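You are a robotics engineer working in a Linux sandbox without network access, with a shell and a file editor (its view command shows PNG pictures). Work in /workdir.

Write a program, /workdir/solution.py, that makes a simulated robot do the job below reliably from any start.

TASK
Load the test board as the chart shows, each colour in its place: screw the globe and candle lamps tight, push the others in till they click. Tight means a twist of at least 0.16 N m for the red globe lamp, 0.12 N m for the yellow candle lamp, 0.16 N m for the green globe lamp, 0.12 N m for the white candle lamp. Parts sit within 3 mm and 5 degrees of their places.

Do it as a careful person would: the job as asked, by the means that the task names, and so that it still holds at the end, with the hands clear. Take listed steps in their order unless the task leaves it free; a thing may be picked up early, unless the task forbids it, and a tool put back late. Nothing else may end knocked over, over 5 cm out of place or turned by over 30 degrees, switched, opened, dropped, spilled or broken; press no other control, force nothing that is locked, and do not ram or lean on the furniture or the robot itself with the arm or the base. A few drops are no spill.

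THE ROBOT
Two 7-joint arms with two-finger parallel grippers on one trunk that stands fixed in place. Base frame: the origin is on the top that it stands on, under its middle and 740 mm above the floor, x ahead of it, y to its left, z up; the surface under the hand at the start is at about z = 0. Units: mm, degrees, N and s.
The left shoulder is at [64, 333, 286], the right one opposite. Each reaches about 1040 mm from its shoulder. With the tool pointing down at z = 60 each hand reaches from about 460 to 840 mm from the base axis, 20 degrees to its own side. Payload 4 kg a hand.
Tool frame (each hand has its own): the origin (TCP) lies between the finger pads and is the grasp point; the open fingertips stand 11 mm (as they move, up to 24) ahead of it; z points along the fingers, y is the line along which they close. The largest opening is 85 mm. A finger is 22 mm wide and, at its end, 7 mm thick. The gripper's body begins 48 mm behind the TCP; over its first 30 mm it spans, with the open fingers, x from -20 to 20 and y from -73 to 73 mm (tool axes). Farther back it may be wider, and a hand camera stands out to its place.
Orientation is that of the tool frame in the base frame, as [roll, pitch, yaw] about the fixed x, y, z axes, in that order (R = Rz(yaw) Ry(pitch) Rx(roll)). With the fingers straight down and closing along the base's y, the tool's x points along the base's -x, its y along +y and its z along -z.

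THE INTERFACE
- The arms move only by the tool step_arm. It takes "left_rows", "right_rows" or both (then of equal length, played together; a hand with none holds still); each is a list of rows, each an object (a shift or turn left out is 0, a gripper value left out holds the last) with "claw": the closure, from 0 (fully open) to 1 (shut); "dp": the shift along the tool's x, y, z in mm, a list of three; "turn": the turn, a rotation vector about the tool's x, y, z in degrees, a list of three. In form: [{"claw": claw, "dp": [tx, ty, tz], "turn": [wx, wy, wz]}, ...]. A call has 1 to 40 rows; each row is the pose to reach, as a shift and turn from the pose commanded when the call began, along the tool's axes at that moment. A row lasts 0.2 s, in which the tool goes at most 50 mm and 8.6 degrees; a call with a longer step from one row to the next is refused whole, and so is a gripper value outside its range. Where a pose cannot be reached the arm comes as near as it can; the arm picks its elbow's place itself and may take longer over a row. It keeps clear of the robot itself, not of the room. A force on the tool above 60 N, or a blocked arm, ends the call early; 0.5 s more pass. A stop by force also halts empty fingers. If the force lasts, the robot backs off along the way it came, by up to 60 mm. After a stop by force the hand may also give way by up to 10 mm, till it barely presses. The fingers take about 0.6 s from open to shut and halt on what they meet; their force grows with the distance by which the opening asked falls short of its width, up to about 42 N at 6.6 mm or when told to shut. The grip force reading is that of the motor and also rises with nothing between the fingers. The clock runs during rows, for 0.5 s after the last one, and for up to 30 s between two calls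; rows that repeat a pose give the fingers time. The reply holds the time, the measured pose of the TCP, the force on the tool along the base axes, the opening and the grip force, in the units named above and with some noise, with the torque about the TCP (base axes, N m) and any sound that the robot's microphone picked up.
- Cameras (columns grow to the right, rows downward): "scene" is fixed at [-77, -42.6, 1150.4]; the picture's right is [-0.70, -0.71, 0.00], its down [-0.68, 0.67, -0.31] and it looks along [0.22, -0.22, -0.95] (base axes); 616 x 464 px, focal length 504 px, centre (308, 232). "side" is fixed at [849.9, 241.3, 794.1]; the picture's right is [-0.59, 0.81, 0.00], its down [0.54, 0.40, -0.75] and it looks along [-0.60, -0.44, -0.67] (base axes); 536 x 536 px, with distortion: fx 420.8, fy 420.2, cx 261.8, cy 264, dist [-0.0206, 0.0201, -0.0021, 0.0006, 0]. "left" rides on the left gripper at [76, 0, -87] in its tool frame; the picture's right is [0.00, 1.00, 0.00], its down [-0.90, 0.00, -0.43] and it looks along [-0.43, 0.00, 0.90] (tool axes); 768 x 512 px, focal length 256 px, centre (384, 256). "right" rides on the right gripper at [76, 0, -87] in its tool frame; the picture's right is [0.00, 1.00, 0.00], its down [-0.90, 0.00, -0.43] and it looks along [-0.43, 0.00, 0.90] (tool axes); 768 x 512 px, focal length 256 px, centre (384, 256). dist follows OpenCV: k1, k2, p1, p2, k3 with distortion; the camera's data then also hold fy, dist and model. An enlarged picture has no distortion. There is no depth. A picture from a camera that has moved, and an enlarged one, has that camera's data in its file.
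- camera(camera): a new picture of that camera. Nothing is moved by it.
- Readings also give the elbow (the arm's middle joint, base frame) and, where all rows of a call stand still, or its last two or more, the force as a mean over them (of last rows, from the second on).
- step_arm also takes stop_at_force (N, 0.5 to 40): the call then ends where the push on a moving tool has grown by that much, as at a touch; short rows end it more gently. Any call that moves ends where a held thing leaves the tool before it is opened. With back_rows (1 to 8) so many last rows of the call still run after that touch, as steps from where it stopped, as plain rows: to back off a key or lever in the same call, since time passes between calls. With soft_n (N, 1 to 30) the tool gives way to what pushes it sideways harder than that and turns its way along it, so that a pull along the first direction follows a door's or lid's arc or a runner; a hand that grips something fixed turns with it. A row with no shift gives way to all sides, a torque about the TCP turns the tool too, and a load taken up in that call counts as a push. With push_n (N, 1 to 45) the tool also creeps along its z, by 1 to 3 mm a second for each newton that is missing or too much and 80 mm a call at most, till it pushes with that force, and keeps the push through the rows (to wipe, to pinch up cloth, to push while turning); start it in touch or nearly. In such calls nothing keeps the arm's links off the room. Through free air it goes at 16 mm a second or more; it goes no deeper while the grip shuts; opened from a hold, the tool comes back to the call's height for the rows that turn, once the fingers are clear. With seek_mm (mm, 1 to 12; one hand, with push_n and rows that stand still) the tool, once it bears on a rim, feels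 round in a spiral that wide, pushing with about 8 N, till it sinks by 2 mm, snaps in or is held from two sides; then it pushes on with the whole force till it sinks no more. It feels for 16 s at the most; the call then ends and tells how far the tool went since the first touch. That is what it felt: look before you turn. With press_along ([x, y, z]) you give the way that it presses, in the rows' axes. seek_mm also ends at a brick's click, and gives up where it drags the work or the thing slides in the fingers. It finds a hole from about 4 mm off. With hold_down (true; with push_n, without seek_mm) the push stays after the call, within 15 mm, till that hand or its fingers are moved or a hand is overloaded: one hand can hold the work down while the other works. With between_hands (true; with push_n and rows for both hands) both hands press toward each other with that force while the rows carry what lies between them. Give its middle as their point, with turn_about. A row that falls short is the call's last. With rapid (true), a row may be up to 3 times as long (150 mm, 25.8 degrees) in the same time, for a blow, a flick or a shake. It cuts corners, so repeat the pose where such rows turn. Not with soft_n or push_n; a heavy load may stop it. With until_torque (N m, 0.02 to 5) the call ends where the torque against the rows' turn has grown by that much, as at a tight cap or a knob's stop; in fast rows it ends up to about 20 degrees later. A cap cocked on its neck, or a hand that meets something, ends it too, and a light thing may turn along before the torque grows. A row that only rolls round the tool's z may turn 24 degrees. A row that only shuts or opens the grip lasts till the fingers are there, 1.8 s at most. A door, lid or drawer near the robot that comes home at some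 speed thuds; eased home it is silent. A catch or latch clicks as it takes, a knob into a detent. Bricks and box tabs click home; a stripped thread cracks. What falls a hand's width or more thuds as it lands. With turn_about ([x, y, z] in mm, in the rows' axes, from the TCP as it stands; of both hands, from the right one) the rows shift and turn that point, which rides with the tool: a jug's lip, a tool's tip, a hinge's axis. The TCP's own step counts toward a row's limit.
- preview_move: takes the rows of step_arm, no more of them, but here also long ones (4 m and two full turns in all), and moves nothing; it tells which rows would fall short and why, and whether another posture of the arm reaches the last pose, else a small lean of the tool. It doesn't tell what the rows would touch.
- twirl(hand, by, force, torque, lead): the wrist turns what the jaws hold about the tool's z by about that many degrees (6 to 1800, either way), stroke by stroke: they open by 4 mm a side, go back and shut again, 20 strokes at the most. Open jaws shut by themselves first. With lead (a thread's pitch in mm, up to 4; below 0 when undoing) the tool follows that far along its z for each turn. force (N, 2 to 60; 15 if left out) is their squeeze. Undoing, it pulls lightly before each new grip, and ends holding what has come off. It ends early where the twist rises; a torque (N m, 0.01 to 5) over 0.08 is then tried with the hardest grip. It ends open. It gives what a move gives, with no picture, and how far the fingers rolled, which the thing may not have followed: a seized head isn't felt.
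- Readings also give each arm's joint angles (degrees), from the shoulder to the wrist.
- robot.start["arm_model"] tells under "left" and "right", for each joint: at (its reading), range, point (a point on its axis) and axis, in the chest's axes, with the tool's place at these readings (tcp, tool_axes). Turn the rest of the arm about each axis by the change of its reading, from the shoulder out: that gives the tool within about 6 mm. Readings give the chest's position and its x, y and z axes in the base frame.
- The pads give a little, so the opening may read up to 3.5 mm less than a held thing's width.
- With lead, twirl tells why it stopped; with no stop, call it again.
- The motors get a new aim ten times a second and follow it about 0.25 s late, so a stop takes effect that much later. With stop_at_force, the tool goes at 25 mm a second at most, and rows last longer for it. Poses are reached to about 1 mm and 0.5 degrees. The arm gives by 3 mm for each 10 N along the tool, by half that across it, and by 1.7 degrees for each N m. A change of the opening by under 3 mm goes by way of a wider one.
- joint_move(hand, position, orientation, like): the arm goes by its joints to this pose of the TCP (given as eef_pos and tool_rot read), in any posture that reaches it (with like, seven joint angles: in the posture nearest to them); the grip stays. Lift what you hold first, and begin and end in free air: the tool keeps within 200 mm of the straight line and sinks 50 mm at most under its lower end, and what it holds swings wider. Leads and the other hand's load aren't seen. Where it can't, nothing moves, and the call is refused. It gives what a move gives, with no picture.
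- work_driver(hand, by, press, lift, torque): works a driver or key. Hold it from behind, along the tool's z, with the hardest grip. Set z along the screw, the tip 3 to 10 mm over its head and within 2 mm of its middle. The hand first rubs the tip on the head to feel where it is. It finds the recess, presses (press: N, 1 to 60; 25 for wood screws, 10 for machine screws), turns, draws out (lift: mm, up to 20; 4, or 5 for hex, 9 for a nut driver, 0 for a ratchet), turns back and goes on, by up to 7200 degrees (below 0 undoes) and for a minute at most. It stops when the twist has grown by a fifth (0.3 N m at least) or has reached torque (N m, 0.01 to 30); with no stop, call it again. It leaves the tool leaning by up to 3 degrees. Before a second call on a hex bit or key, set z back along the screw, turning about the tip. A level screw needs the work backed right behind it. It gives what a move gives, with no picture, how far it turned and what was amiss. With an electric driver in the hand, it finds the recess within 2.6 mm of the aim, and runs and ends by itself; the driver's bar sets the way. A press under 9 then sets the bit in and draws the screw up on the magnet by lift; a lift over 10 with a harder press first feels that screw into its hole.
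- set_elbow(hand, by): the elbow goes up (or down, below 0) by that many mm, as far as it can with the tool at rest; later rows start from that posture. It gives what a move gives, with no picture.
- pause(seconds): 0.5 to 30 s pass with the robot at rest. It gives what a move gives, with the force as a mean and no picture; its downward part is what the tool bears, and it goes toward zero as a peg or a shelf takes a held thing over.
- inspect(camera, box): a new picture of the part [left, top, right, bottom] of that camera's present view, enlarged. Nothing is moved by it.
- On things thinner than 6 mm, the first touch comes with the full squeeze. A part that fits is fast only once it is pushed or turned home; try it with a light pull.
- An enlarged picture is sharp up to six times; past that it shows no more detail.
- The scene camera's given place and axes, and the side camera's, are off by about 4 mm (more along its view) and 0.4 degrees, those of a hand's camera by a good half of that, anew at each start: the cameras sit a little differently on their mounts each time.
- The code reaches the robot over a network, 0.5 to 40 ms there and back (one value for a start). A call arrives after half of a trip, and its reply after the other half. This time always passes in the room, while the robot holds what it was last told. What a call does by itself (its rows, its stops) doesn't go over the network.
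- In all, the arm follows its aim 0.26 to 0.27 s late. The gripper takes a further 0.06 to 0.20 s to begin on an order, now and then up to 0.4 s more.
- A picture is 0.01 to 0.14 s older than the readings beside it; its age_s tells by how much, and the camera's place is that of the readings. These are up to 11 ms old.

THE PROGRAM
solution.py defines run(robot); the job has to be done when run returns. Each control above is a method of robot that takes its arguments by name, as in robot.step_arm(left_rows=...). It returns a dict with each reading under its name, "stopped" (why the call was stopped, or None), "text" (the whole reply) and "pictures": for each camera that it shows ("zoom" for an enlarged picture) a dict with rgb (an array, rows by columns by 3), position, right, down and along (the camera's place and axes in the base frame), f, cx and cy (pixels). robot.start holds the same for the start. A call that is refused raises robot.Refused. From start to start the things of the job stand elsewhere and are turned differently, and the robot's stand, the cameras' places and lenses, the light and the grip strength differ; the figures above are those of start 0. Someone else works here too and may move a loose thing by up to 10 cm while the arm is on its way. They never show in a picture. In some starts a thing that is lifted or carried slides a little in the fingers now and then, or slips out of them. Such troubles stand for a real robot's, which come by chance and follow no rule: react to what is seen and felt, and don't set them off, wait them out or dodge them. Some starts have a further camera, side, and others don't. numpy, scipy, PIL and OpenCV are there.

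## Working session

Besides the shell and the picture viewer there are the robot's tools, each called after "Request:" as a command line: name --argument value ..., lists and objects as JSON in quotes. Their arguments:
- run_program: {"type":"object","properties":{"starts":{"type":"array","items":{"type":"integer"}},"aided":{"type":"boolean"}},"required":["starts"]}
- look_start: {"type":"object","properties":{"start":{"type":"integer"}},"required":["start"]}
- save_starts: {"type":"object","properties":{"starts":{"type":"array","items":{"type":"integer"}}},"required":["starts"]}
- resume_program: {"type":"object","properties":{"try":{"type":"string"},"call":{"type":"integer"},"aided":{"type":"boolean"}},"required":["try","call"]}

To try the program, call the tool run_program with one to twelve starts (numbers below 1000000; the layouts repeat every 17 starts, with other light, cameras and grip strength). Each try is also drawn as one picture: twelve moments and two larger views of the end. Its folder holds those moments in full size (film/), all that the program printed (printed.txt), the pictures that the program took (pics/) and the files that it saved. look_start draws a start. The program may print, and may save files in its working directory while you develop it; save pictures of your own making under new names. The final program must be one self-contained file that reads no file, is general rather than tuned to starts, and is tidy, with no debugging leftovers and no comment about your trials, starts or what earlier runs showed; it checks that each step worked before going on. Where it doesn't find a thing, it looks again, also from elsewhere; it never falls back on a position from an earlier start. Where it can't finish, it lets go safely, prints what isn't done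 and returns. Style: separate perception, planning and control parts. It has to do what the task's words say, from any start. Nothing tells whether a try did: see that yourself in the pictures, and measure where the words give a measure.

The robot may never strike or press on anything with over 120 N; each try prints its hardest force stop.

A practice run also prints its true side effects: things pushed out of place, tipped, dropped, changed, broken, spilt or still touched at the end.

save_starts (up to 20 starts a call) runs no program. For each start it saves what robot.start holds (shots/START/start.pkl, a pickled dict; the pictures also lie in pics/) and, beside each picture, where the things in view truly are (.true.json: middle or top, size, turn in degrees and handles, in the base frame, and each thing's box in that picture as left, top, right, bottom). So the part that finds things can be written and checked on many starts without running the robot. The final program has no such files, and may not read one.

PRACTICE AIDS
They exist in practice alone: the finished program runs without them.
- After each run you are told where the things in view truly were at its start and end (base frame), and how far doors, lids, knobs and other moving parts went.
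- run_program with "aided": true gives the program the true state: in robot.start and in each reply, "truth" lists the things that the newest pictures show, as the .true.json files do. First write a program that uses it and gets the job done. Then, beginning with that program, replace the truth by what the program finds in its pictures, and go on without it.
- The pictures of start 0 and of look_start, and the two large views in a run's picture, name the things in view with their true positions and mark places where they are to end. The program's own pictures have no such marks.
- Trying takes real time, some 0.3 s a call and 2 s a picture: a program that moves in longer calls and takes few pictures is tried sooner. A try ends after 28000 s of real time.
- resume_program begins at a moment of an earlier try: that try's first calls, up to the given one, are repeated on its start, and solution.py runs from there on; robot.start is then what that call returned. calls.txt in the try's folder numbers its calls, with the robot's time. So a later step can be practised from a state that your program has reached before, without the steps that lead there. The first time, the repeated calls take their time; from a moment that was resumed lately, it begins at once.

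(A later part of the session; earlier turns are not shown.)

```bash
cd /workdir && ls src dev && wc -l src/*.py && cat src/00_base.py src/10_shapes.py src/15_world.py
```

```text
dev:
board0.npy
brief.sh
build.sh
c1.py
c2.py
cl.sh
data.py
e1.py
ed.py
f1.py
f2.py
g1.py
g2.py
g3.py
g4.py
g5.py
h1.py
h2.py
h3.py
h4.py
h5.py
h6.py
h7.py
job.py
k1.py
k2.py
k3.py
k4.py
m1.py
p1.py
p2.py
p3.py
p4.py
p5.py
p6.py
pp.sh
s1.py
sol.py
t1.py
t2.py
t3.py
t4.py
tail_log.py
tail_probe.py
tail_quiet.py
tail_survey.py
tr.py
two.sh
undefined.py
v1.py
vw.py
xlib.py

src:
00_base.py
10_shapes.py
15_world.py
20_view.py
22_search.py
24_fit.py
26_lamps.py
28_measure.py
40_head.py
41_arm.py
42_route.py
44_looks.py
46_grasps.py
48_sockets.py
60_control.py
70_scout.py
74_loader.py
78_run.py
   175 src/00_base.py
   222 src/10_shapes.py
    77 src/15_world.py
   124 src/20_view.py
   183 src/22_search.py
   188 src/24_fit.py
    90 src/26_lamps.py
    70 src/28_measure.py
    15 src/40_head.py
   102 src/41_arm.py
   103 src/42_route.py
    71 src/44_looks.py
   149 src/46_grasps.py
   100 src/48_sockets.py
   179 src/60_control.py
   211 src/70_scout.py
   257 src/74_loader.py
    43 src/78_run.py
  2359 total
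"""Loads a lamp test board as its chart shows, with two arms and their hand cameras.

Parts of this file: geometry and the shapes of things, perception, planning, control, the job.
Lengths are in mm, angles in degrees, and a pose is a 4 x 4 matrix in the robot's base frame.
"""
import collections
import contextlib
import copy
import functools
import heapq
import itertools
from dataclasses import dataclass, field, replace

import cv2
import numpy as np
from scipy import ndimage
from scipy.optimize import least_squares
from scipy.spatial import ConvexHull
from scipy.spatial.transform import Rotation

# ======================================================================================
# Geometry
# ======================================================================================

X_AXIS, Y_AXIS, UP = np.eye(3)
SIDES = ("left", "right")


def first(pair):
    return pair[0]


def norm(v):
    return np.linalg.norm(v, axis=-1)


def unit(v):
    return v / np.maximum(norm(v), 1e-9)[..., None]


def wrap(angle, period=360.0):
    return (angle + period / 2) % period - period / 2


def heading(v):
    return np.degrees(np.arctan2(v[..., 1], v[..., 0]))


def angle_between(a, b):
    return np.degrees(np.arccos(np.clip((unit(a) * unit(b)).sum(-1), -1, 1)))


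def pose(position=(0, 0, 0), axes=np.eye(3)):
    result = np.eye(4)
    result[:3, :3], result[:3, 3] = axes, position
    return result


def turn(vector, about=(0, 0, 0)):
    """The turn by a rotation vector about a point."""
    axes = cv2.Rodrigues(np.radians(np.asarray(vector, float)))[0]
    return pose(about - axes @ about, axes)


def turn_vector(T):
    return Rotation.from_matrix(T[:3, :3]).as_rotvec(degrees=True)


def swing(a, b):
    """Rotation vector of the smallest turn that takes direction a to b."""
    axis = np.cross(a, b)
    return unit(axis if norm(axis) > 1e-9 else np.cross(a, (0.3, 0.5, 0.8))) * angle_between(a, b)


def flat_pose(x, y, yaw=0.0, z=0.0):
    return pose((x, y, z)) @ turn(UP * yaw)


def raised(T, height):
    return pose(UP * height) @ T


def inverse(T):
    return pose(-T[:3, 3] @ T[:3, :3], T[:3, :3].T)


def place(T, points):
    """Points given in the frame T (or in each of a stack of frames), in the outer frame."""
    points = np.asarray(points, float)
    shift = T[..., :3, 3]
    return points @ np.swapaxes(T[..., :3, :3], -1, -2) + (shift if points.ndim == 1 else shift[..., None, :])


def grid(*axes):
    return np.stack(np.meshgrid(*axes, indexing="ij"), -1).reshape(-1, len(axes)).astype(float)


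def spaced(low, high, step):
    return np.linspace(low, high, int(np.ceil((high - low) / step)) + 1)


@dataclass(eq=False)
class Solid:
    """A box or a cylinder along its z, grown all round by a radius."""
    pose: np.ndarray
    half: tuple
    radius: float = 0.0
    round: bool = False

    def moved(self, T):
        return Solid(T @ self.pose, self.half, self.radius, self.round)

    def grown(self, margin):
        return replace(self, radius=self.radius + margin)

    def distance(self, points):
        local = np.abs((points - self.pose[:3, 3]) @ self.pose[:3, :3])
        if self.round:
            beyond = np.stack([norm(local[..., :2]) - self.half[0], local[..., 2] - self.half[2]], -1)
        else:
            beyond = local - self.half
        return norm(np.maximum(beyond, 0)) + np.minimum(beyond.max(-1), 0) - self.radius

    def corners(self):
        """Points whose convex hull is the solid, or a little more."""
        if self.round or self.radius:
            around = np.radians(np.arange(0, 360, 22.5))
            r, h = self.half[0] + self.radius, self.half[2] + 0.7 * self.radius
            return place(self.pose, [(r * np.cos(a), r * np.sin(a), z) for a in around for z in (-h, h)])
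        return place(self.pose, grid(*[(-h, h) for h in self.half]))


def box(x, y, z):
    """The box between two bounds on each axis."""
    bounds = np.array([x, y, z], float)
    return Solid(pose(bounds.mean(1)), tuple(np.ptp(bounds, axis=1) / 2))


def cylinder(radius, z, x=0.0, y=0.0):
    return Solid(pose((x, y, np.mean(z))), (radius, radius, np.ptp(z) / 2), round=True)


def rod(a, b, radius):
    along = np.subtract(b, a)
    return Solid(pose(np.add(a, b) / 2) @ turn(swing(UP, along)), (0, 0, norm(along) / 2), radius)


class Obstacles:
    """A set of solids that tells how far points are from them."""

    def __init__(self, solids):
        self.solids = list(solids)
        centres = np.array([s.pose[:3, 3] for s in self.solids]).reshape(-1, 3)
        reach = np.array([np.abs(s.pose[:3, :3]) @ s.half + s.radius for s in self.solids]).reshape(-1, 3)
        self.low, self.high = centres - reach, centres + reach

    def distance(self, points, limit=30.0):
        """The distance of each point from the nearest solid, up to a limit."""
        flat = points.reshape(-1, 3)
        result = np.full(len(flat), float(limit))
        x, y, z = np.ascontiguousarray(flat.T)
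        near = (self.low - limit < flat.max(0)).all(1) & (self.high + limit > flat.min(0)).all(1)
        for i in np.flatnonzero(near):
            low, high = self.low[i] - limit, self.high[i] + limit
            close = np.flatnonzero((z < high[2]) & (y > low[1]) & (y < high[1]) & (x > low[0]) & (x < high[0]))
            if len(close):
                result[close] = np.minimum(result[close], self.solids[i].distance(flat[close]))
        return result.reshape(points.shape[:-1])

    def hides(self, eye, points):
        """Whether a solid lies between an eye (or each of a column of eyes) and each of the points."""
        shares = np.linspace(0, 1, 60)[1:-1, None] ** 1.5
        return (self.distance(points[..., None, :] + shares * (eye - points)[..., None, :], 1.0) < 0).any(-1)


# ======================================================================================
# The shapes of the lamps, of the things around them and of the robot's hands
# ======================================================================================

@dataclass(eq=False)
class Piece:
    """A convex piece of a lamp. Its finish is a colour's name, or "own" for the lamp's colour."""
    finish: str
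    corners: np.ndarray
    solids: list

    def hull(self):
        return ConvexHull(self.corners)

    def contains(self, points):
        return (points @ self.hull.equations[:, :3].T + self.hull.equations[:, 3]).max(1) < 0


def lathed(finish, profile, x=0.0):
    """A round piece, given by (height, radius) pairs."""
    around = np.radians(np.arange(0, 360, 10))
    corners = np.array([(x + r * np.cos(a), r * np.sin(a), z) for z, r in profile for a in around])
    heights, radii = np.transpose(profile)
    cuts = spaced(heights[0], heights[-1], 9.0 if np.ptp(radii) > 5 else 100.0)
    solids = [cylinder(np.interp(np.linspace(a, b, 5), heights, radii).max(), (a, b), x)
              for a, b in zip(cuts, cuts[1:])]
    return Piece(finish, corners, solids)


def block(finish, length, width, heights, x=0.0, rounding=0.0):
    solid = box((x - length / 2, x + length / 2), (-width / 2, width / 2), heights)
    outward = unit(grid(*[(0, 1, 2)] * 3)[1:]) if rounding else np.zeros((1, 3))
    corners = (solid.half + rounding * (outward - 1)) * grid(*[(-1, 1)] * 3)[:, None]
    return Piece(finish, place(solid.pose, corners.reshape(-1, 3)), [solid])


@dataclass(eq=False)
class Hold:
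    """Where the jaws can close on a lamp."""
    width: float
    heights: tuple              # along the lamp, the best first
    directions: tuple = ()      # from the lamp's x, where its shape sets them
    flat: bool = False          # whether the jaws turn the lamp until its flats lie on them
    cost: float = 0.0

    @property
    def on_base(self):
        """Whether it is on the part that goes into the socket, and so only good for moving the lamp aside."""
        return self.heights[0] < 20


@dataclass(eq=False)
class Kind:
    """A type of lamp. Its frame starts at the tip of its base: z runs to its top, x along its plug."""
    name: str
    colours: tuple
    pieces: list
    holds: list
    socket_top: float
    socket_half: tuple      # outer half sizes of the socket, across and along the board
    lead: float = 0.0       # of its thread; 0 for a lamp that is pushed in
    tight: float = 0.0      # the least twist that counts as tight, N m
    plug_top: float = 0.0   # of a round lamp whose turn shows only in its plug
    lying_tilt: float = 90.0
    steady: bool = False    # whether it stays standing when it is put down

    def corners(self):
        return np.vstack([piece.corners for piece in self.pieces])

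    def length(self):
        return self.corners[:, 2].max()

    def heart(self):
        """The middle of the largest piece that has the lamp's colour."""
        own = max((p.corners for p in self.pieces if p.finish == "own"), key=lambda c: np.ptp(c, axis=0).prod())
        return UP * (0.6 * own[:, 2].min() + 0.4 * own[:, 2].max())

    def solids(self):
        return [solid for piece in self.pieces for solid in piece.solids]

    def surface(self):
        """Points spread evenly over its surface, with the outward direction and the finish at each."""
        random, parts = np.random.default_rng(0), []
        for piece in self.pieces:
            triangles = piece.corners[piece.hull.simplices]
            areas = norm(np.cross(triangles[:, 1] - triangles[:, 0], triangles[:, 2] - triangles[:, 0])) / 2
            picked = random.choice(len(areas), int(areas.sum() / 2), p=areas / areas.sum())
            points = np.einsum("nk,nkj->nj", random.dirichlet((1, 1, 1), len(picked)), triangles[picked])
            normals = piece.hull.equations[picked, :3]
            bare = ~np.any([other.contains(points + 0.5 * normals) for other in self.pieces], axis=0)
            parts.append((points[bare], normals[bare], np.full(bare.sum(), piece.finish, object)))
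        points, normals, finishes = map(np.concatenate, zip(*parts))
        picked, distance = [], np.full(len(points), np.inf)
        while len(picked) < 160:
            picked.append(distance.argmax())
            distance = np.minimum(distance, norm(points - points[picked[-1]]))
        return points[picked], normals[picked], finishes[picked]

    def skin(self):
        """Points for collision checks."""
        return np.vstack([self.surface[0], self.corners[::7]])


GLOBE = Kind(
    "globe", ("red", "green"),
    [lathed("metal", [(0, 4.5), (1.5, 5.5), (4, 9), (7, 12), (8.5, 13), (26, 13)]),
     lathed("own", [(26, 13), (32, 13.7)]),
     lathed("own", [(32, 13.7), (40, 15.5)]),
     lathed("own", [(40, 15.5), (47, 19)]),
     lathed("own", [(47, 19), (55, 22.7), (59.5, 24), (64, 24.2), (69.5, 23), (74.5, 20.9), (79.5, 17.5),
                    (85, 11.3), (87.3, 5.5), (88, 0.1)])],
    holds=[Hold(48.5, (63.5,)), Hold(26, (15,), cost=2)],
    socket_top=50.0, socket_half=(21, 21), lead=3.6, tight=0.16, lying_tilt=78.0)
CANDLE = Kind(
    "candle", ("yellow", "white"),
    [lathed("metal", [(0, 3), (3, 4.3), (6, 6.3), (8, 6.9), (23, 6.9)]),
     lathed("own", [(23, 8.2), (29, 10.3)]),
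     lathed("own", [(29, 10.3), (37, 15), (44, 17), (50, 17.5), (58, 17), (66, 15.2), (75, 12.2), (84.3, 8.4),
                    (91.2, 4.8), (93.6, 3.1), (94.5, 0.5)])],
    holds=[Hold(34.5, (51,)), Hold(13.8, (11,), cost=2)],
    socket_top=49.0, socket_half=(15, 15), lead=2.8, tight=0.12, lying_tilt=96.0)
TUBE = Kind(
    "tube", ("black", "teal"),
    [block("own", 15.6, 12.3, (0, 16)), block("own", 32, 17.6, (16, 36.5), rounding=3.8)]
    + [lathed("white", [(36.3, 6.05), (95, 6.05), (98, 5.3), (100.2, 3.1), (101, 0.1)], x) for x in (-7.2, 7.2)],
    holds=[Hold(12.4, (78, 60), (90, 270), flat=True), Hold(27, (78, 60), (0, 180), cost=0.5),
           Hold(32.4, (33,), (0, 180), flat=True, cost=0.5), Hold(15.6, (-2,), (0, 180), flat=True, cost=2)],
    socket_top=43.5, socket_half=(12, 19), lying_tilt=93.0, steady=True)
CAPSULE = Kind(
    "capsule", ("pink", "purple"),
    [block("white", 13, 5, (0, 12.5)), lathed("white", [(12.5, 8.4), (24, 8.4)]),
     lathed("own", [(24, 8), (50, 8), (53.5, 7.3), (56.2, 5.2), (57.6, 2.6), (58, 0.1)])],
    holds=[Hold(16.4, (41, 46))], socket_top=40.6, socket_half=(9, 13), plug_top=12.0)
SPOT = Kind(
    "spot", ("blue", "orange"),
    [block("metal", 1.6, 1.6, (0, 7), x) for x in (-2.65, 2.65)]
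    + [block("white", 15.6, 9.8, (7.4, 18)), lathed("mirror", [(17.8, 9.3), (25.6, 16.9), (34, 21.4), (39.5, 24)]),
       lathed("own", [(39.5, 25.1), (46.4, 25.1)]), lathed("metal", [(46.4, 25), (47, 25)]),
       lathed("own", [(47, 22.3), (47.1, 22.3)])],
    holds=[Hold(48.3, (43.5,), tuple(range(15, 360, 30)), flat=True)],
    socket_top=43.0, socket_half=(11, 14), plug_top=17.0, lying_tilt=64.0)
KINDS = (GLOBE, CANDLE, SPOT, CAPSULE, TUBE)
TWIN = {a: b for kind in KINDS for a, b in (kind.colours, kind.colours[::-1])}     # the other colour of the same kind

# The board's frame: x from its front row to its back row, y to the left along the rows.
BOARD_HALF, BOARD_TOP = (80.0, 187.5), 22.0
SEAT_HEIGHT = 28.0      # of the tip of a lamp that is home
THREAD_TURNS = 3.0      # from where a thread takes to where it is home
SOCKETS = ([(kind, -38.0, 150.0 - 60 * i) for i, kind in enumerate((TUBE, CAPSULE, SPOT, CAPSULE, SPOT, TUBE))]
           + [(kind, 38.0, 126.0 - 84 * i) for i, kind in enumerate((GLOBE, CANDLE, GLOBE, CANDLE))])
BOARD_SOLIDS = [box((-BOARD_HALF[0], BOARD_HALF[0]), (-BOARD_HALF[1], BOARD_HALF[1]), (0, BOARD_TOP))]
SOCKET_SOLIDS = [cylinder(k.socket_half[0], (BOARD_TOP, k.socket_top), x, y) if k.lead else
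                 box((x - k.socket_half[0], x + k.socket_half[0]), (y - k.socket_half[1], y + k.socket_half[1]),
                     (BOARD_TOP, k.socket_top)) for k, x, y in SOCKETS]

# The chart is an A3 sheet on a slanted stand. On the sheet x runs up the slope and y to the left.
SHEET = pose((-97, 0, 0)) @ turn(Y_AXIS * -60)
CHART_SOLIDS = [box((4, 308), (-210, 210), (-70, 1)).moved(SHEET), box((-15, 105), (-210, 210), (0, 140))]
CHART_CELLS = ([({TUBE: 86.0, CAPSULE: 102.0, SPOT: 107.0}[kind], y * 1.067) for kind, _, y in SOCKETS[:6]]
               + [(221.0, y * 1.067) for _, _, y in SOCKETS[6:]])      # the drawing for each socket

CARRIER_HALF, CARRIER_TOP = (66.0, 92.0), 6.0
CARRIER_HOLDERS = ((37, -60, 20), (37, 0, 14), (37, 60, 20), (-34, -35, 14), (-34, 35, 14))
CARRIER_SOLIDS = ([box((-66, 66), (-92, 92), (0, CARRIER_TOP))]
                  + [box((x - r, x + r), (y - r, y + r), (0, 25)) for x, y, r in CARRIER_HOLDERS])
CRATE_HALF, CRATE_TOP = (85.0, 130.0), 90.0
CRATE_SOLIDS = [box((-85, 85), (-130, 130), (0, CRATE_TOP))]

# The trunk's post stands at the origin. The bench has a low back board, and walls may stand beside it.
POST_SOLIDS = [cylinder(51, (0, 38)), box((-46, 46), (-32, 32), (30, 58)), cylinder(30, (50, 90)),
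               box((-115, 67), (-31, 31), (83, 104)), rod((-3, 0, 100), (-180, 0, 500), 24)]
BENCH_X, BENCH_HALF_WIDTH = (-100.0, 725.0), 650.0

PAD_HALF_WIDTH, PAD_LENGTH, FULL_OPENING = 11.0, 37.5, 85.0
HAND_CAMERA = pose((76, 0, -87), np.array([(0, 1, 0), (-0.9026, 0, -0.4304), (-0.4304, 0, 0.9026)]).T)
HAND_PICTURE, HAND_FOCAL = np.array([768, 512]), 256.0


def fingertip(opening):
    """How far the fingertips stand ahead of the TCP."""
    return np.sqrt(57.0 ** 2 - (opening / 2 - 4.5) ** 2) - 32.3


def hand_parts(opening):
    """The hand as prisms in the tool frame: (x bounds, outline in y and z). The two pads come first."""
    t, h = fingertip(opening), opening / 2
    finger = [(11.0, [(h, t), (h + 7, t), (h + 7, t - PAD_LENGTH), (h, t - PAD_LENGTH)]),
              (8.0, [(h + 7, t - 5), (h + 13, t - 8), (h + 14, t - 38), (h + 7, t - 38)]),
              (19.5, [(h + 1, t - 39), (h + 13, t - 39), (19, -88), (7, -88)]),
              (14.0, [(h + 7, t - 38), (h + 20, t - 40), (h + 32, t - 52), (68 + h / 8, -68 - h / 5),
                      (64, -100), (30, -100)])]
    parts = [((-x, x), np.multiply(outline, (side, 1))) for x, outline in finger for side in (1, -1)]
    for x, y, z in (((-20, 20), 36, (-50, -80)), ((-39, 39), 39, (-75, -140)), ((-62, -39), 20, (-80, -125))):
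        parts.append((x, np.array([(-y, z[0]), (y, z[0]), (y, z[1]), (-y, z[1])], float)))
    return parts


@functools.lru_cache(maxsize=None)
def hand_points(opening):
    """Points on the surface of the hand, its camera and the wrist, for collision checks."""
    mounts = [((58, 96), 18, (-76, -116)), ((39, 60), 12, (-100, -135)), ((35, 80), 47, (-138, -180))]
    mounts = [(x, np.array([(-y, z[0]), (y, z[0]), (y, z[1]), (-y, z[1])], float)) for x, y, z in mounts]
    points = []
    for i, (x, outline) in enumerate(hand_parts(opening) + mounts):
        step = 6.0 if i < 4 else 13.0
        rim = np.vstack([np.linspace(a, b, int(norm(b - a) / step) + 1, endpoint=False)
                         for a, b in zip(outline, np.roll(outline, -1, 0))])
        face = [p for p in grid(*[spaced(a, b, step) for a, b in zip(outline.min(0), outline.max(0))])
                if cv2.pointPolygonTest(outline.astype(np.float32), tuple(p), True) > 3]
        points += [(a, *p) for a in spaced(*x, step + 2) for p in rim] + [(a, *p) for a in x for p in face]
    around = np.radians(np.arange(0, 360, 24))
    points += [(45 * np.cos(a), 45 * np.sin(a), -z) for a in around for z in range(140, 270, 20)]
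    return np.array(points)


@dataclass(eq=False)
class Lamp:
    kind: Kind
    colour: str
    pose: np.ndarray = None     # None while its place is not known
    last_seen: np.ndarray = None
    socket: int = None
    threaded: bool = False      # whether its thread has taken in its socket
    felt_home: bool = False     # whether it has clicked in or got tight
    done: bool = False
    tries: int = 0

    def __str__(self):
        return f"{self.colour} {self.kind.name} lamp"

    @property
    def points(self):
        return place(self.pose, self.kind.surface[0][:40])

    def lose(self, position=None):
        """Forgets its pose, and keeps the place near which to look for it."""
        self.last_seen = place(self.pose, self.kind.heart) if position is None else position
        self.pose, self.threaded, self.done = None, False, False


def stands(T):
    return T[2, 2] > 0.99


def straightened(T, about):
    """A pose that is nearly upright made exactly so; any other pose as it is."""
    return turn(swing(T[:3, 2], UP), place(T, about)) @ T if stands(T) else T


@dataclass(eq=False)
class World:
    """What is known about the things on the bench."""
    columns: list               # the solids on which the arms stand
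    board: np.ndarray = None
    chart: np.ndarray = None
    crate: np.ndarray = None
    carriers: list = field(default_factory=list)
    lamps: list = field(default_factory=lambda: [Lamp(k, colour) for k in KINDS for colour in k.colours])

    def seat(self, lamp):
        """The pose of a lamp that is home in its socket."""
        _, x, y = SOCKETS[lamp.socket]
        return self.board @ flat_pose(x, y, 90, SEAT_HEIGHT)

    def twin(self, lamp):
        return next(other for other in self.lamps if other.colour == TWIN[lamp.colour])

    def height_in_socket(self, lamp):
        """How far a lamp that stands in its own socket is above its seat; None if it is elsewhere."""
        offset = lamp.pose[:3, 3] - self.seat(lamp)[:3, 3]
        inside = norm(offset[:2]) < 5 and lamp.pose[2, 3] < lamp.kind.socket_top - 4 and lamp.pose[2, 2] > 0.97
        return offset[2] if inside else None

    def solids(self, without=(), socket=None, board=True):
        """All solids on the bench, leaving out some lamps, the socket with a number, or the whole board."""
        sockets = [solid for i, solid in enumerate(SOCKET_SOLIDS) if i != socket]
        things = [(self.board if board else None, BOARD_SOLIDS + sockets)]
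        things += [(self.chart, CHART_SOLIDS), (self.crate, CRATE_SOLIDS)]
        things += [(carrier, CARRIER_SOLIDS) for carrier in self.carriers]
        things += [(lamp.pose, lamp.kind.solids) for lamp in self.lamps if lamp not in without]
        return POST_SOLIDS + [solid.moved(T) for T, solids in things if T is not None for solid in solids]

    def surroundings(self):
        """The bench itself, the space beyond its left end, and space in which things not yet found may be."""
        solids = [box((-500, 1500), (-2000, 2000), (-100, 0)), box((BENCH_X[1], 800), (-2000, 2000), (0, 100))]
        if self.board is not None:
            solids.append(box((-500, 1500), self.board[1, 3] + BENCH_HALF_WIDTH + np.array([50, 500]), (0, 1500)))
        if self.chart is None:
            solids.append(box((440, 800), (-2000, 2000), (0, 270)))
        return solids
```

```bash
cd /workdir && cat src/60_control.py src/70_scout.py
```

```text
# ======================================================================================
# Control
# ======================================================================================

TOUCH_FORCE, PRESS_FORCE = 4.0, 14.0
SCREWING_SQUEEZE = 3.6      # mm; with this grip the pads slip on a lamp before it is overtightened


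class Setback(Exception):
    """A step did not work as planned."""


class Hand:
    """Moves one arm and keeps its newest readings."""

    def __init__(self, robot, side, readings):
        self.robot, self.side, self.readings = robot, side, readings
        self.model = ArmModel(robot.start, side)
        self.sounds = ""        # all that was heard since it was last cleared
        self.stuck = False      # whether its posture kept it from following a path

    def call(self, name, **arguments):
        try:
            reply = getattr(self.robot, name)(**arguments)
        except self.robot.Refused as refusal:
            raise Setback(f"a call was refused ({refusal})") from refusal
        self.readings.update(reply)
        self.sounds += str(reply.get("heard", ""))
        return reply

    def read(self, name):
        return np.array(self.readings[f"{self.side}_{name}"], float)

    @property
    def tool(self):
        return pose(self.read("eef_pos"), Rotation.from_euler("xyz", self.read("tool_rot"), degrees=True).as_matrix())

    @property
    def opening(self):
        return float(np.clip(self.read("width"), 0, FULL_OPENING))

    @property
    def state(self):
        return ArmState(self.tool, self.read("joint angles"), self.opening)

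    @property
    def solids(self):
        return self.model.solids(self.read("joint angles"))

    @property
    def cramped(self):
        """Whether the arm is stuck, or has its shoulder joints wound far against each other."""
        return self.stuck or abs(self.read("joint angles")[2]) > 75

    def rows(self, path, opening=None):
        back = inverse(self.tool)
        rows = [{"dp": (back @ T)[:3, 3].tolist(), "turn": turn_vector(back @ T).tolist()} for T in path]
        if opening is not None:
            rows[0]["claw"] = float(np.clip(1 - opening / FULL_OPENING, 0, 1))
        return rows

    def play(self, rows, **options):
        """Runs rows; returns why they were stopped, or None."""
        return self.call("step_arm", **{f"{self.side}_rows": rows}, **options)["stopped"]

    def travel(self, path, opening=None):
        """Follows a path through free air."""
        while path:
            turned = np.cumsum([0] + [norm(turn_vector(inverse(a) @ b)) for a, b in zip(path, path[1:30])])
            count = int((turned < 160).sum())
            stop = self.play(self.rows(sweep(self.tool, path[0], shift=49, angle=8.5) + path[1:count], opening))
            if stop:
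                raise Setback(f"a move was stopped ({stop})")
            if not self.is_at(path[count - 1], 12.0):
                self.stuck = True
                raise Setback("the arm fell short of a pose")
            path, opening = path[count:], None

    def is_at(self, goal, within):
        """Whether the tool is within so many mm and degrees of a pose."""
        error = inverse(self.tool) @ goal
        return max(norm(error[:3, 3]), norm(turn_vector(error))) < within

    def rise(self, height=LOOK_HEIGHTS[0]):
        """Takes the fingers straight up until they are above all lamps, or as far as the arm can go."""
        path = plan_rise(self.model, self.state, height)
        if path and (stop := self.play(self.rows(path))):
            raise Setback(f"a move was stopped ({stop})")

    def swing_to(self, state):
        """Moves the arm by its joints to a state high above the bench."""
        angles = Rotation.from_matrix(state.tool[:3, :3]).as_euler("xyz", degrees=True)
        self.call("joint_move", hand=self.side, position=state.tool[:3, 3].tolist(), orientation=angles.tolist(),
                  like=state.joints.tolist())
        self.stuck = False

    def move_to(self, goal, step=25.0):
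        self.travel(sweep(self.tool, goal, shift=step))

    def settle(self, goal, within=0.6, tries=3):
        """Corrects the tool's pose until it is close to a goal."""
        for _ in range(tries):
            if not self.is_at(goal, within):
                self.move_to(goal)

    def feel_to(self, goal, force=TOUCH_FORCE, step=4.0):
        """Moves slowly to a goal, or until it touches something; returns by how many mm it falls short."""
        shift = max(step, norm(goal[:3, 3] - self.tool[:3, 3]) / 38)
        self.play(self.rows(sweep(self.tool, goal, shift=shift)), stop_at_force=force)
        return norm(goal[:3, 3] - self.tool[:3, 3])

    def press_down(self, force, **options):
        self.play([{}] * 4, push_n=force, press_along=(-self.tool[2, :3]).tolist(), **options)

    def set_opening(self, opening):
        self.play(self.rows([self.tool], opening))

    def holds(self, width):
        return -5.0 < self.opening - width < 3.0

    def roll_by(self, angle, lead=0.0, **options):
        """Rolls the tool about its own z, going ahead by a lead for each turn; returns why it was stopped, or None."""
        angles = np.linspace(0, angle, int(abs(angle) / 15) + 2)[1:]
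        return self.play([{"dp": [0, 0, lead * a / 360], "turn": [0, 0, a]} for a in angles], **options)

    def twist_further(self, angle):
        """Turns the tool on a little and returns the torque with which it then twists what it holds."""
        self.play([{"turn": [0, 0, angle]}] * 4)
        return -self.read("torque") @ self.tool[:3, 2]

    def tighten(self, angle, lead, torque):
        """Turns what is held by up to an angle, in small steps once it gets snug; returns whether a torque was reached."""
        end, snug = self.model.roll(self.tool) + angle, False
        for _ in range(16):
            left = end - self.model.roll(self.tool)
            if left < 4:
                break
            if not snug:
                snug = self.roll_by(left, lead, until_torque=0.1) is not None
            elif (twist := self.twist_further(3.5)) >= torque:
                return True
            else:
                snug = twist > 0.07
        return False

    def lift_elbow(self):
        if self.model.elbow_drop(self.read("joint angles")) > 35:
            self.call("set_elbow", hand=self.side, by=300)


class Eyes:
    """Takes pictures and makes views of them."""

    def __init__(self, robot, hands):
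        self.robot, self.hands = robot, hands
        self.optics = {side: Optics(HAND_CAMERA) for side in SIDES}
        self.optics["scene"] = Optics(camera_pose(robot.start["pictures"]["scene"]))

    def view(self, camera, picture):
        arms = [solid for side, hand in self.hands.items() for solid in hand.solids[:2 if side == camera else None]]
        carrier = (self.hands[camera].tool, self.hands[camera].opening) if camera in SIDES else ()
        return View(picture, self.optics[camera], arms, *carrier)

    def wide(self, camera):
        return self.view(camera, self.robot.camera(camera=camera)["pictures"][camera])

    def zoom(self, side, points, margin=12.0):
        """An enlarged view of some points, with a margin in mm around them."""
        frame = zoom_frame(self.hands[side].tool, points, margin)
        return self.view(side, self.robot.inspect(camera=side, box=frame)["pictures"]["zoom"])

    def balance(self, views):
        """Sets the colours of each camera from its wide views."""
        for optics in self.optics.values():
            optics.balance([view.rgb for view in views if view.optics is optics])
        for view in views:
            view.forget_labels()


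# ======================================================================================
# The job
# ======================================================================================

class Cell:
    """The robot with what it knows of its bench."""

    def __init__(self, robot):
        readings = dict(robot.start)
        self.hands = {side: Hand(robot, side, readings) for side in SIDES}
        self.models = {side: hand.model for side, hand in self.hands.items()}
        self.eyes = Eyes(robot, self.hands)
        self.world = World([model.column for model in self.models.values()])
        self.active = None      # the side of the hand at work

    def other(self, hand):
        return self.hands[SIDES[hand.side == SIDES[0]]]

    def router(self, hand, without=(), socket=None):
        return Router(self.world, hand.model, self.other(hand).solids, without, socket)

    def park(self, hand):
        """Draws an arm up and out of the way, and gives it an easy posture."""
        goal = plan_parking(self.world, hand.model)
        if not hand.is_at(goal.tool, 20.0):
            route = None if hand.stuck else self.router(hand).route(hand.state, goal.tool)
            hand.travel(route[0]) if route else hand.rise(SWING_HEIGHT)
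        if hand.cramped or not hand.is_at(goal.tool, 20.0):
            hand.swing_to(goal)

    def engage(self, side):
        """Parks the other arm and returns the hand that is to work."""
        hand, self.active = self.hands[side], side
        self.park(self.other(hand))
        if hand.cramped:
            self.park(hand)
        hand.lift_elbow()
        return hand

    def nearest_hand(self, points):
        return self.engage(likely_side(self.models, points, self.active))


class Scout:
    """Moves the cameras about to find the things on the bench and to measure them."""

    def __init__(self, cell):
        self.cell, self.world, self.eyes = cell, cell.world, cell.eyes
        self.visited = []

    def survey(self):
        """Finds the board, reads the chart and finds the lamps."""
        for hand in self.cell.hands.values():
            hand.rise(SURVEY_HEIGHT)
        views = [self.eyes.wide(camera) for camera in self.eyes.optics]
        self.eyes.balance(views)
        find_fixtures(self.world, views)
        views += self.overview(self.bench_cells())
        self.eyes.balance(views)
        find_fixtures(self.world, views)
        if self.world.board is None or self.world.chart is None:
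            raise Setback("the board and its chart were not found")
        views += self.board_views()
        calibrate(self.world, views)
        find_carriers(self.world, views)
        self.read_chart(views)
        for lamp in sorted(self.world.lamps, key=lambda lamp: (lamp.colour not in HUES, lamp.colour)):
            merit, T = LampSearch(self.world, lamp, views).find()
            lamp.pose = T if merit > DOUBTFUL else None

    def bench_cells(self):
        middle, half = (0, 700) if self.world.board is None else (self.world.board[1, 3], 520)
        return grid(spaced(60, 560, 60), middle + spaced(-half, half, 60), [30])

    def overview(self, cells, close=False):
        """Yields views from new places until each of some cells has been shown about three times."""
        need = np.full(len(cells), 3.0)
        distances = {side: norm(cells - model.foot) for side, model in self.cell.models.items()}
        for side in sorted(SIDES, key=lambda side: distances[side].mean()):
            own = distances[side] < np.minimum(*distances.values()) + 150
            if not own.any() or need[own].mean() < 0.5:
                continue
            hand = self.cell.engage(side)
            for _ in range(6):
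                state = replace(hand.state, opening=FULL_OPENING)
                path = plan_overview(self.cell.router(hand), state, cells[own], need[own], self.visited[-12:])
                if not path:
                    break
                hand.travel(path, FULL_OPENING)
                hand.lift_elbow()
                self.visited.append(hand.tool)
                view = self.eyes.zoom(side, cells, 40) if close else self.eyes.wide(side)
                need = np.maximum(need - well_seen(view, cells), 0)
                yield view

    def look(self, hand, points, slant, earlier=(), lamp=None):
        """Brings a hand's camera to where it sees some points, or a lamp's plug, well; returns whether it could."""
        blockers = Obstacles(self.world.solids([lamp]) + self.world.columns + self.cell.other(hand).solids)
        details = plug_points(lamp) if lamp and lamp.kind.plug_top else points
        state = replace(hand.state, opening=FULL_OPENING)
        path = plan_look(self.cell.router(hand), state, points, slant, earlier, blockers, details)
        hand.travel(path, FULL_OPENING)
        return bool(path)

    def socket_tops(self):
        return place(self.world.board, [(x, y, kind.socket_top + 6) for kind, x, y in SOCKETS])

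    def board_views(self):
        """Close views of the sockets from above by both hands, each with its camera turned three ways."""
        tops, views = self.socket_tops(), []
        for side in sorted(SIDES, key=lambda side: side != self.cell.active):
            hand, own = self.cell.engage(side), []
            near = tops[np.argsort(norm(tops - hand.model.foot))[:5]]
            for _ in range(3):
                if self.look(hand, near, 15, own):
                    own.append(self.eyes.zoom(side, near, 30))
            views += own
        return views

    def read_chart(self, views):
        cells = place(self.world.chart @ SHEET, [(x, y, 5) for x, y in CHART_CELLS])
        looks = []
        while not read_chart(self.world, looks or views):
            hand = self.cell.nearest_hand([self.world.board[:3, 3]])
            if len(looks) > 3 or not self.look(hand, cells, 55, looks):
                raise Setback("the chart could not be read")
            looks.append(self.eyes.zoom(hand.side, cells, 30))

    def find_again(self, lamp):
        """Looks for a lamp near its last place, then farther around, then all over the bench."""
        views = []
        for reach in (130.0, 300.0, None) if lamp.last_seen is not None else (None,):
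            centre = reach and lamp.last_seen * (1, 1, 0)
            cells = centre + grid(*[np.linspace(-reach, reach, 5)] * 2, [30]) if reach else self.bench_cells()
            merit, T = 0.0, None
            for view in self.overview(cells, close=True):
                views.append(view)
                if len(views) > 2:
                    merit, T = LampSearch(self.world, lamp, views).find(centre, reach)
                if merit > SURE:
                    break
            if merit > (LIKELY if reach else DOUBTFUL):
                lamp.pose = T
                return
        raise Setback(f"the {lamp} was not found")

    def missing(self, view, lamps):
        """Those of some lamps that a view doesn't show in their places."""
        near = [lamp for lamp in lamps if lamp.pose is not None and norm(lamp.pose[:3, 3] - view.eye) < 500]
        return [lamp for lamp in near if presence(self.world, lamp, view) < ABSENT]

    def examine(self, hand, lamp):
        """Measures a lamp from close by, from several sides if it lies or has a plug; returns the views."""
        kind, views = lamp.kind, []
        plain = stands(lamp.pose) and not kind.plug_top
        while len(views) < 5 and self.look(hand, lamp.points, 35 if plain else 55, views, lamp):
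            if not views:
                self.check_others(self.eyes.wide(hand.side), lamp)
            views.append(self.eyes.zoom(hand.side, lamp.points, 12 if stands(lamp.pose) else 25))
            self.check_presence(lamp, views[-1])
            if len(views) < (1 if plain else 2 if stands(lamp.pose) else 3):
                continue
            if not stands(lamp.pose):
                merit, T = LampSearch(self.world, lamp, views).find(place(lamp.pose, kind.heart), 40.0)
                lamp.pose = T if merit > DOUBTFUL else lamp.pose
            self.measure(lamp, views)
            if not kind.plug_top:
                break
            clearness, lamp.pose = find_plug(lamp, lamp.pose, views, obstacles_around(self.world, lamp))
            if clearness > CLEAR_PLUG:
                break
        return views

    def check_others(self, view, lamp):
        """Makes sure that the other loose lamps are still where the paths take them to be."""
        moved = self.missing(view, [other for other in self.world.lamps
                                    if other is not lamp and not other.done and other.tries < 3])
        for other in moved:
            other.tries += 1
            other.lose()
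        if moved:
            raise Setback(f"the {moved[0]} is no longer where it was")

    def check_presence(self, lamp, view):
        if self.missing(view, [lamp]):
            lamp.lose()
            raise Setback(f"the {lamp} is no longer where it was")

    def measure(self, lamp, views):
        """Refines a lamp's pose, and makes sure that it is the lamp of that colour."""
        quality, T = measure_lamp(self.world, lamp, views)
        if quality < POOR_FIT:
            lamp.lose()
            raise Setback(f"the {lamp} could not be measured")
        if colour_lead(lamp, T, views, obstacles_around(self.world, lamp)) < -0.4:
            twin = self.world.twin(lamp)
            lamp.lose(None if twin.done or twin.pose is None else twin.pose[:3, 3])
            twin.pose = twin.pose if twin.done else T
            raise Setback(f"the {twin} was taken for the {lamp}")
        lamp.pose = T

    def check_board(self):
        """Looks over the board once more and forgets the lamps that are not in their sockets after all."""
        tops = self.socket_tops()
        hand = self.cell.nearest_hand(tops)
        if self.look(hand, tops + UP * 40, 15):
            for lamp in self.missing(self.eyes.zoom(hand.side, tops + UP * 40, 40), self.world.lamps):
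                lamp.tries += 1
                lamp.lose()
```

```bash
cd /workdir && cat src/74_loader.py src/78_run.py
```

```text
@dataclass(eq=False)
class Load:
    """A lamp in a hand."""
    hand: Hand
    lamp: Lamp
    hold: Hold
    held: np.ndarray        # the lamp's pose in the tool's frame
    origin: np.ndarray      # where it was picked up

    @property
    def pose(self):
        return self.hand.tool @ self.held

    def tool_for(self, T):
        return T @ inverse(self.held)


class Loader:
    """Puts lamps into their sockets."""

    def __init__(self, cell, scout):
        self.cell, self.scout, self.world, self.eyes = cell, scout, cell.world, cell.eyes
        self.load = None

    def advance(self, lamp):
        """Does the next step for a lamp. A setback may leave it anywhere on the way."""
        if lamp.pose is None:
            self.scout.find_again(lamp)
            height = self.world.height_in_socket(lamp)
            if height is not None:
                lamp.done, lamp.threaded = lamp.felt_home and height < 4, bool(lamp.kind.lead) and stands(lamp.pose)
                lamp.pose = raised(self.world.seat(lamp), max(height, 0)) if lamp.done or lamp.threaded else lamp.pose
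        elif lamp.threaded:
            self.screw_home(lamp)
        else:
            self.bring(lamp)

    def bring(self, lamp):
        """Takes a lamp to its socket, or to a place from which it can be taken there."""
        lamp.felt_home = False
        hand = self.cell.nearest_hand([lamp.pose[:3, 3], self.world.seat(lamp)[:3, 3]])
        views = self.scout.examine(hand, lamp)
        self.cell.engage(hand.side)
        parked = {side: model.solids(plan_parking(self.world, model).joints) for side, model in self.cell.models.items()}
        routers = {side: Router(self.world, self.cell.models[side], parked[other], [lamp], lamp.socket)
                   for side, other in (SIDES, SIDES[::-1])}
        states = {side: hand.state for side, hand in self.cell.hands.items()}
        transfer = plan_transfer(self.world, lamp, routers, states, hand.side)
        if not transfer:
            raise Setback(f"no way was found to move the {lamp}")
        self.pick(self.cell.engage(transfer.side), lamp, transfer.grip, views)
        if not transfer.into_socket:
            lamp.tries += 1
            self.set_down(transfer.target)
            return
        self.carry(transfer.target, lamp.socket)
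        if lamp.kind.lead:
            self.start_thread(transfer.target)
        else:
            self.plug_in(transfer.target)

    def go(self, hand, router, goal, load=None, opening=None):
        route = router.route(replace(hand.state, opening=opening or hand.opening), goal, load)
        if not route:
            raise Setback("no clear way was found")
        hand.travel(route[0], opening)

    def pick(self, hand, lamp, grip, views):
        """Comes down on a lamp, measuring it again on the way, closes the jaws on it and lifts it."""
        planned = lamp.pose @ grip.tool

        def measure_again():
            views.append(self.eyes.zoom(hand.side, lamp.points))
            self.scout.check_presence(lamp, views[-1])
            self.scout.measure(lamp, views)
            change = inverse(planned) @ lamp.pose @ grip.tool
            if norm(change[:3, 3]) > 6 or norm(turn_vector(change)) > 10:
                raise Setback(f"the {lamp} is not quite where it was")

        self.go(hand, self.cell.router(hand), above_lamp(lamp.kind, lamp.pose, grip), opening=grip.opening)
        measure_again()
        hand.settle(above_lamp(lamp.kind, lamp.pose, grip), within=1.5, tries=1)
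        if hand.feel_to(lamp.pose @ grip.tool) > 4:
            raise Setback(f"the hand met something on its way to the {lamp}")
        measure_again()
        hand.settle(lamp.pose @ grip.tool, within=0.8, tries=2)
        held = inverse(hand.tool) @ lamp.pose
        hand.set_opening(0)
        if not hand.holds(grip.hold.width):
            hand.set_opening(grip.opening)
            lamp.lose()
            raise Setback(f"the fingers did not close on the {lamp} as they should")
        self.load = Load(hand, lamp, grip.hold, held_between_pads(held, grip), lamp.pose)
        if hand.feel_to(way_out(hand.tool, LIFT), force=12) > 6:
            self.check_grip()
            self.let_go(lamp.pose)
            lamp.lose()
            raise Setback(f"the {lamp} did not come free")
        self.look_at_load()

    def check_grip(self):
        if not self.load.hand.holds(self.load.hold.width):
            raise Setback(f"the {self.load.lamp} is not in the fingers as it should be")

    def look_at_load(self):
        """Measures how the lamp sits in the fingers."""
        load = self.load
        self.check_grip()
        view = self.eyes.zoom(load.hand.side, place(load.pose, load.lamp.kind.corners), 16)
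        quality, held = measure_held(self.world, load.lamp, view, load.held)
        if quality > POOR_FIT:
            load.held = held

    def carry(self, target, socket=None):
        load = self.load
        router = self.cell.router(load.hand, [load.lamp], socket)
        self.go(load.hand, router, raised(load.tool_for(target), HOVER), place(load.held, load.lamp.kind.skin))

    def enter(self, target):
        """Lowers the held lamp toward a pose in its socket until it touches; returns how far above that pose it stops."""
        load = self.load
        self.look_at_load()
        goal = load.tool_for(target)
        above = raised(goal, load.lamp.kind.socket_top - target[2, 3] + 6)
        load.hand.move_to(above)
        load.hand.settle(above)
        load.hand.feel_to(raised(goal, -6), step=2.5)
        self.check_grip()
        return load.pose[2, 3] - target[2, 3]

    def withdraw(self, target):
        hand = self.load.hand
        hand.move_to(raised(hand.tool, target[2, 3] + HOVER - 10 - self.load.pose[2, 3]))

    def plug_in(self, target):
        """Pushes the held lamp in until it clicks. If it stays on the rim, it feels for the opening, turned a little."""
        hand, lamp = self.load.hand, self.load.lamp
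        attempts = [(0, 0), (0, 3), (0, 0), (0, 4)]
        attempts += [(9, 0), (-9, 0), (9, 3), (-9, 3), (18, 3), (-18, 3)] * (not lamp.kind.steady)
        for yaw, seek in attempts:
            hand.sounds = ""
            if self.enter(target @ turn(UP * yaw)) < 3.5 or "snap" in hand.sounds:
                hand.press_down(PRESS_FORCE)
            if seek and "snap" not in hand.sounds:
                hand.press_down(PRESS_FORCE, seek_mm=seek)
            if "snap" in hand.sounds:
                lamp.felt_home = True
                self.let_go(target)
                self.confirm(hand, lamp)
                return
            self.withdraw(target)
        raise Setback(f"the {lamp} did not click in")

    def start_thread(self, target):
        """Sets the held lamp into its socket and turns it so that its thread takes."""
        hand, lamp = self.load.hand, self.load.lamp
        for seek in (0, 4, 4):
            if self.enter(target) > 5 and seek:
                hand.press_down(8, seek_mm=seek)
            if self.load.pose[2, 3] - target[2, 3] <= 5:
                break
            self.withdraw(target)
        else:
            raise Setback(f"the {lamp} did not go into its socket")
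        path = plan_catch(self.cell.router(hand, [lamp], lamp.socket), hand.state, target, lamp.kind.lead)
        if path:
            hand.play(hand.rows(path), until_torque=0.15)
        lamp.threaded = True
        self.let_go(raised(target, -lamp.kind.lead * len(path) / 60))

    def screw_home(self, lamp):
        """Turns a lamp whose thread has taken, stroke by stroke, until it is tight."""
        hand, kind = self.cell.hands[self.cell.active], lamp.kind
        if angle_between(hand.tool[:3, 2], -UP) > 8 or norm(hand.tool[:3, 3] - place(lamp.pose, kind.heart)) > 30:
            hand = self.reach_round(lamp)
        width, router = kind.holds[0].width, self.cell.router(hand, [lamp], lamp.socket)
        for stroke in range(9):
            hand.settle(screwing_pose(hand.model, lamp, hand.model.roll(hand.tool)), within=1.5, tries=1)
            hand.roll_by(-roll_room(router, hand.state, -1))
            hand.settle(screwing_pose(hand.model, lamp, hand.model.roll(hand.tool)), within=0.8, tries=2)
            hand.set_opening(width - SCREWING_SQUEEZE if stroke < 5 else 0)
            start = hand.model.roll(hand.tool)
            present = hand.holds(width) and hand.opening > width - SCREWING_SQUEEZE + 1.2
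            lamp.felt_home = present and hand.tighten(roll_room(router, hand.state, 1), kind.lead, 2 * kind.tight)
            sunk = kind.lead * (hand.model.roll(hand.tool) - start) / 360
            lamp.pose = raised(lamp.pose, -min(sunk, lamp.pose[2, 3] - SEAT_HEIGHT))
            hand.set_opening(width + RELEASE_GAP)
            if lamp.felt_home:
                lamp.pose = self.world.seat(lamp)
                self.confirm(hand, lamp)
                return
            if not present:
                break
        lamp.lose()
        raise Setback(f"the {lamp} did not get tight")

    def reach_round(self, lamp):
        """Puts the open jaws of a hand round a lamp in its socket, from straight above."""
        self.cell.hands[self.cell.active].rise()
        hand = self.cell.nearest_hand([lamp.pose[:3, 3]])
        opening, router = lamp.kind.holds[0].width + 22, self.cell.router(hand, [lamp], lamp.socket)
        goal = max((screwing_pose(hand.model, lamp, roll) for roll in (-90, -60, -120, -30, 0, 30, 60, 90)),
                   key=lambda tool: router.clearance([tool], opening, limit=6.0))
        self.go(hand, self.cell.router(hand), raised(goal, 60), opening=opening)
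        self.scout.check_presence(lamp, self.eyes.zoom(hand.side, lamp.points))
        hand.settle(raised(goal, 60), within=1.5, tries=1)
        if hand.feel_to(goal) > 4:
            lamp.lose()
            raise Setback(f"the hand met something on its way to the {lamp}")
        return hand

    def let_go(self, T):
        """Opens the jaws on the held lamp, which is now in a pose."""
        load, self.load = self.load, None
        load.lamp.pose = T
        load.hand.set_opening(load.hold.width + RELEASE_GAP)

    def confirm(self, hand, lamp):
        """Takes the hand up, and looks whether the lamp is home in its socket."""
        hand.rise()
        lamp.done = stands_there(self.world, lamp, self.eyes.zoom(hand.side, lamp.points))
        if not lamp.done:
            lamp.lose()
            raise Setback(f"the {lamp} does not look home in its socket")

    def set_down(self, target):
        """Lowers the held lamp onto the bench and lets go of it."""
        hand = self.load.hand
        self.carry(target)
        self.look_at_load()
        goal = self.load.tool_for(target)
        hand.move_to(raised(goal, 10))
        hand.settle(raised(goal, 10))
        hand.feel_to(raised(goal, -5), force=2.5, step=1.5)
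        self.let_go(target)
        hand.rise()

    def recover(self):
        """After a setback: puts down what is held, takes the hands up, and frees an arm that is stuck."""
        load = self.load
        if load and load.hand.holds(load.hold.width):
            with contextlib.suppress(Setback):
                self.set_down(load.origin)
        if self.load:
            self.load = None
            load.lamp.lose(load.hand.tool[:3, 3])
            with contextlib.suppress(Setback):
                if load.hand.opening > 3:
                    load.hand.feel_to(raised(load.hand.tool, -150))
                load.hand.set_opening(load.hold.width + RELEASE_GAP)
        for hand in self.cell.hands.values():
            with contextlib.suppress(Setback):
                hand.rise()
                if hand.stuck:
                    self.cell.park(hand)


MOST_TRIES = 9


def next_lamp(cell):
    """The lamp to work on. Lost ones are found first; threads come before plugs; of each, those that lie come
    first, while the board has most room. A lamp that has given much trouble waits for the others."""
    def rank(lamp):
        if lamp.pose is None:
            return lamp.tries > 4, -1
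        side = likely_side(cell.models, [lamp.pose[:3, 3], cell.world.seat(lamp)[:3, 3]], cell.active)
        return lamp.tries > 4, not lamp.kind.lead, not lamp.threaded, lamp.tries > 2, stands(lamp.pose), side != cell.active

    return min((lamp for lamp in cell.world.lamps if not lamp.done and lamp.tries < MOST_TRIES), key=rank, default=None)


def load_board(cell):
    scout = Scout(cell)
    loader = Loader(cell, scout)

    def attempt(step, *arguments):
        try:
            step(*arguments)
        except Setback as setback:
            print(f"Setback: {setback}.")
            loader.recover()
            return False
        return True

    if any(attempt(scout.survey) for _ in range(4)):
        while lamp := next_lamp(cell):
            if not attempt(loader.advance, lamp):
                lamp.tries += 1
            if not next_lamp(cell):
                attempt(scout.check_board)
    for hand in cell.hands.values():
        attempt(cell.park, hand)


def run(robot):
    cell = Cell(robot)
    load_board(cell)
    left = [str(lamp) for lamp in cell.world.lamps if not lamp.done]
    print("Not done: " + ", ".join(left) + "." if left else "All lamps are in their sockets.")
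```

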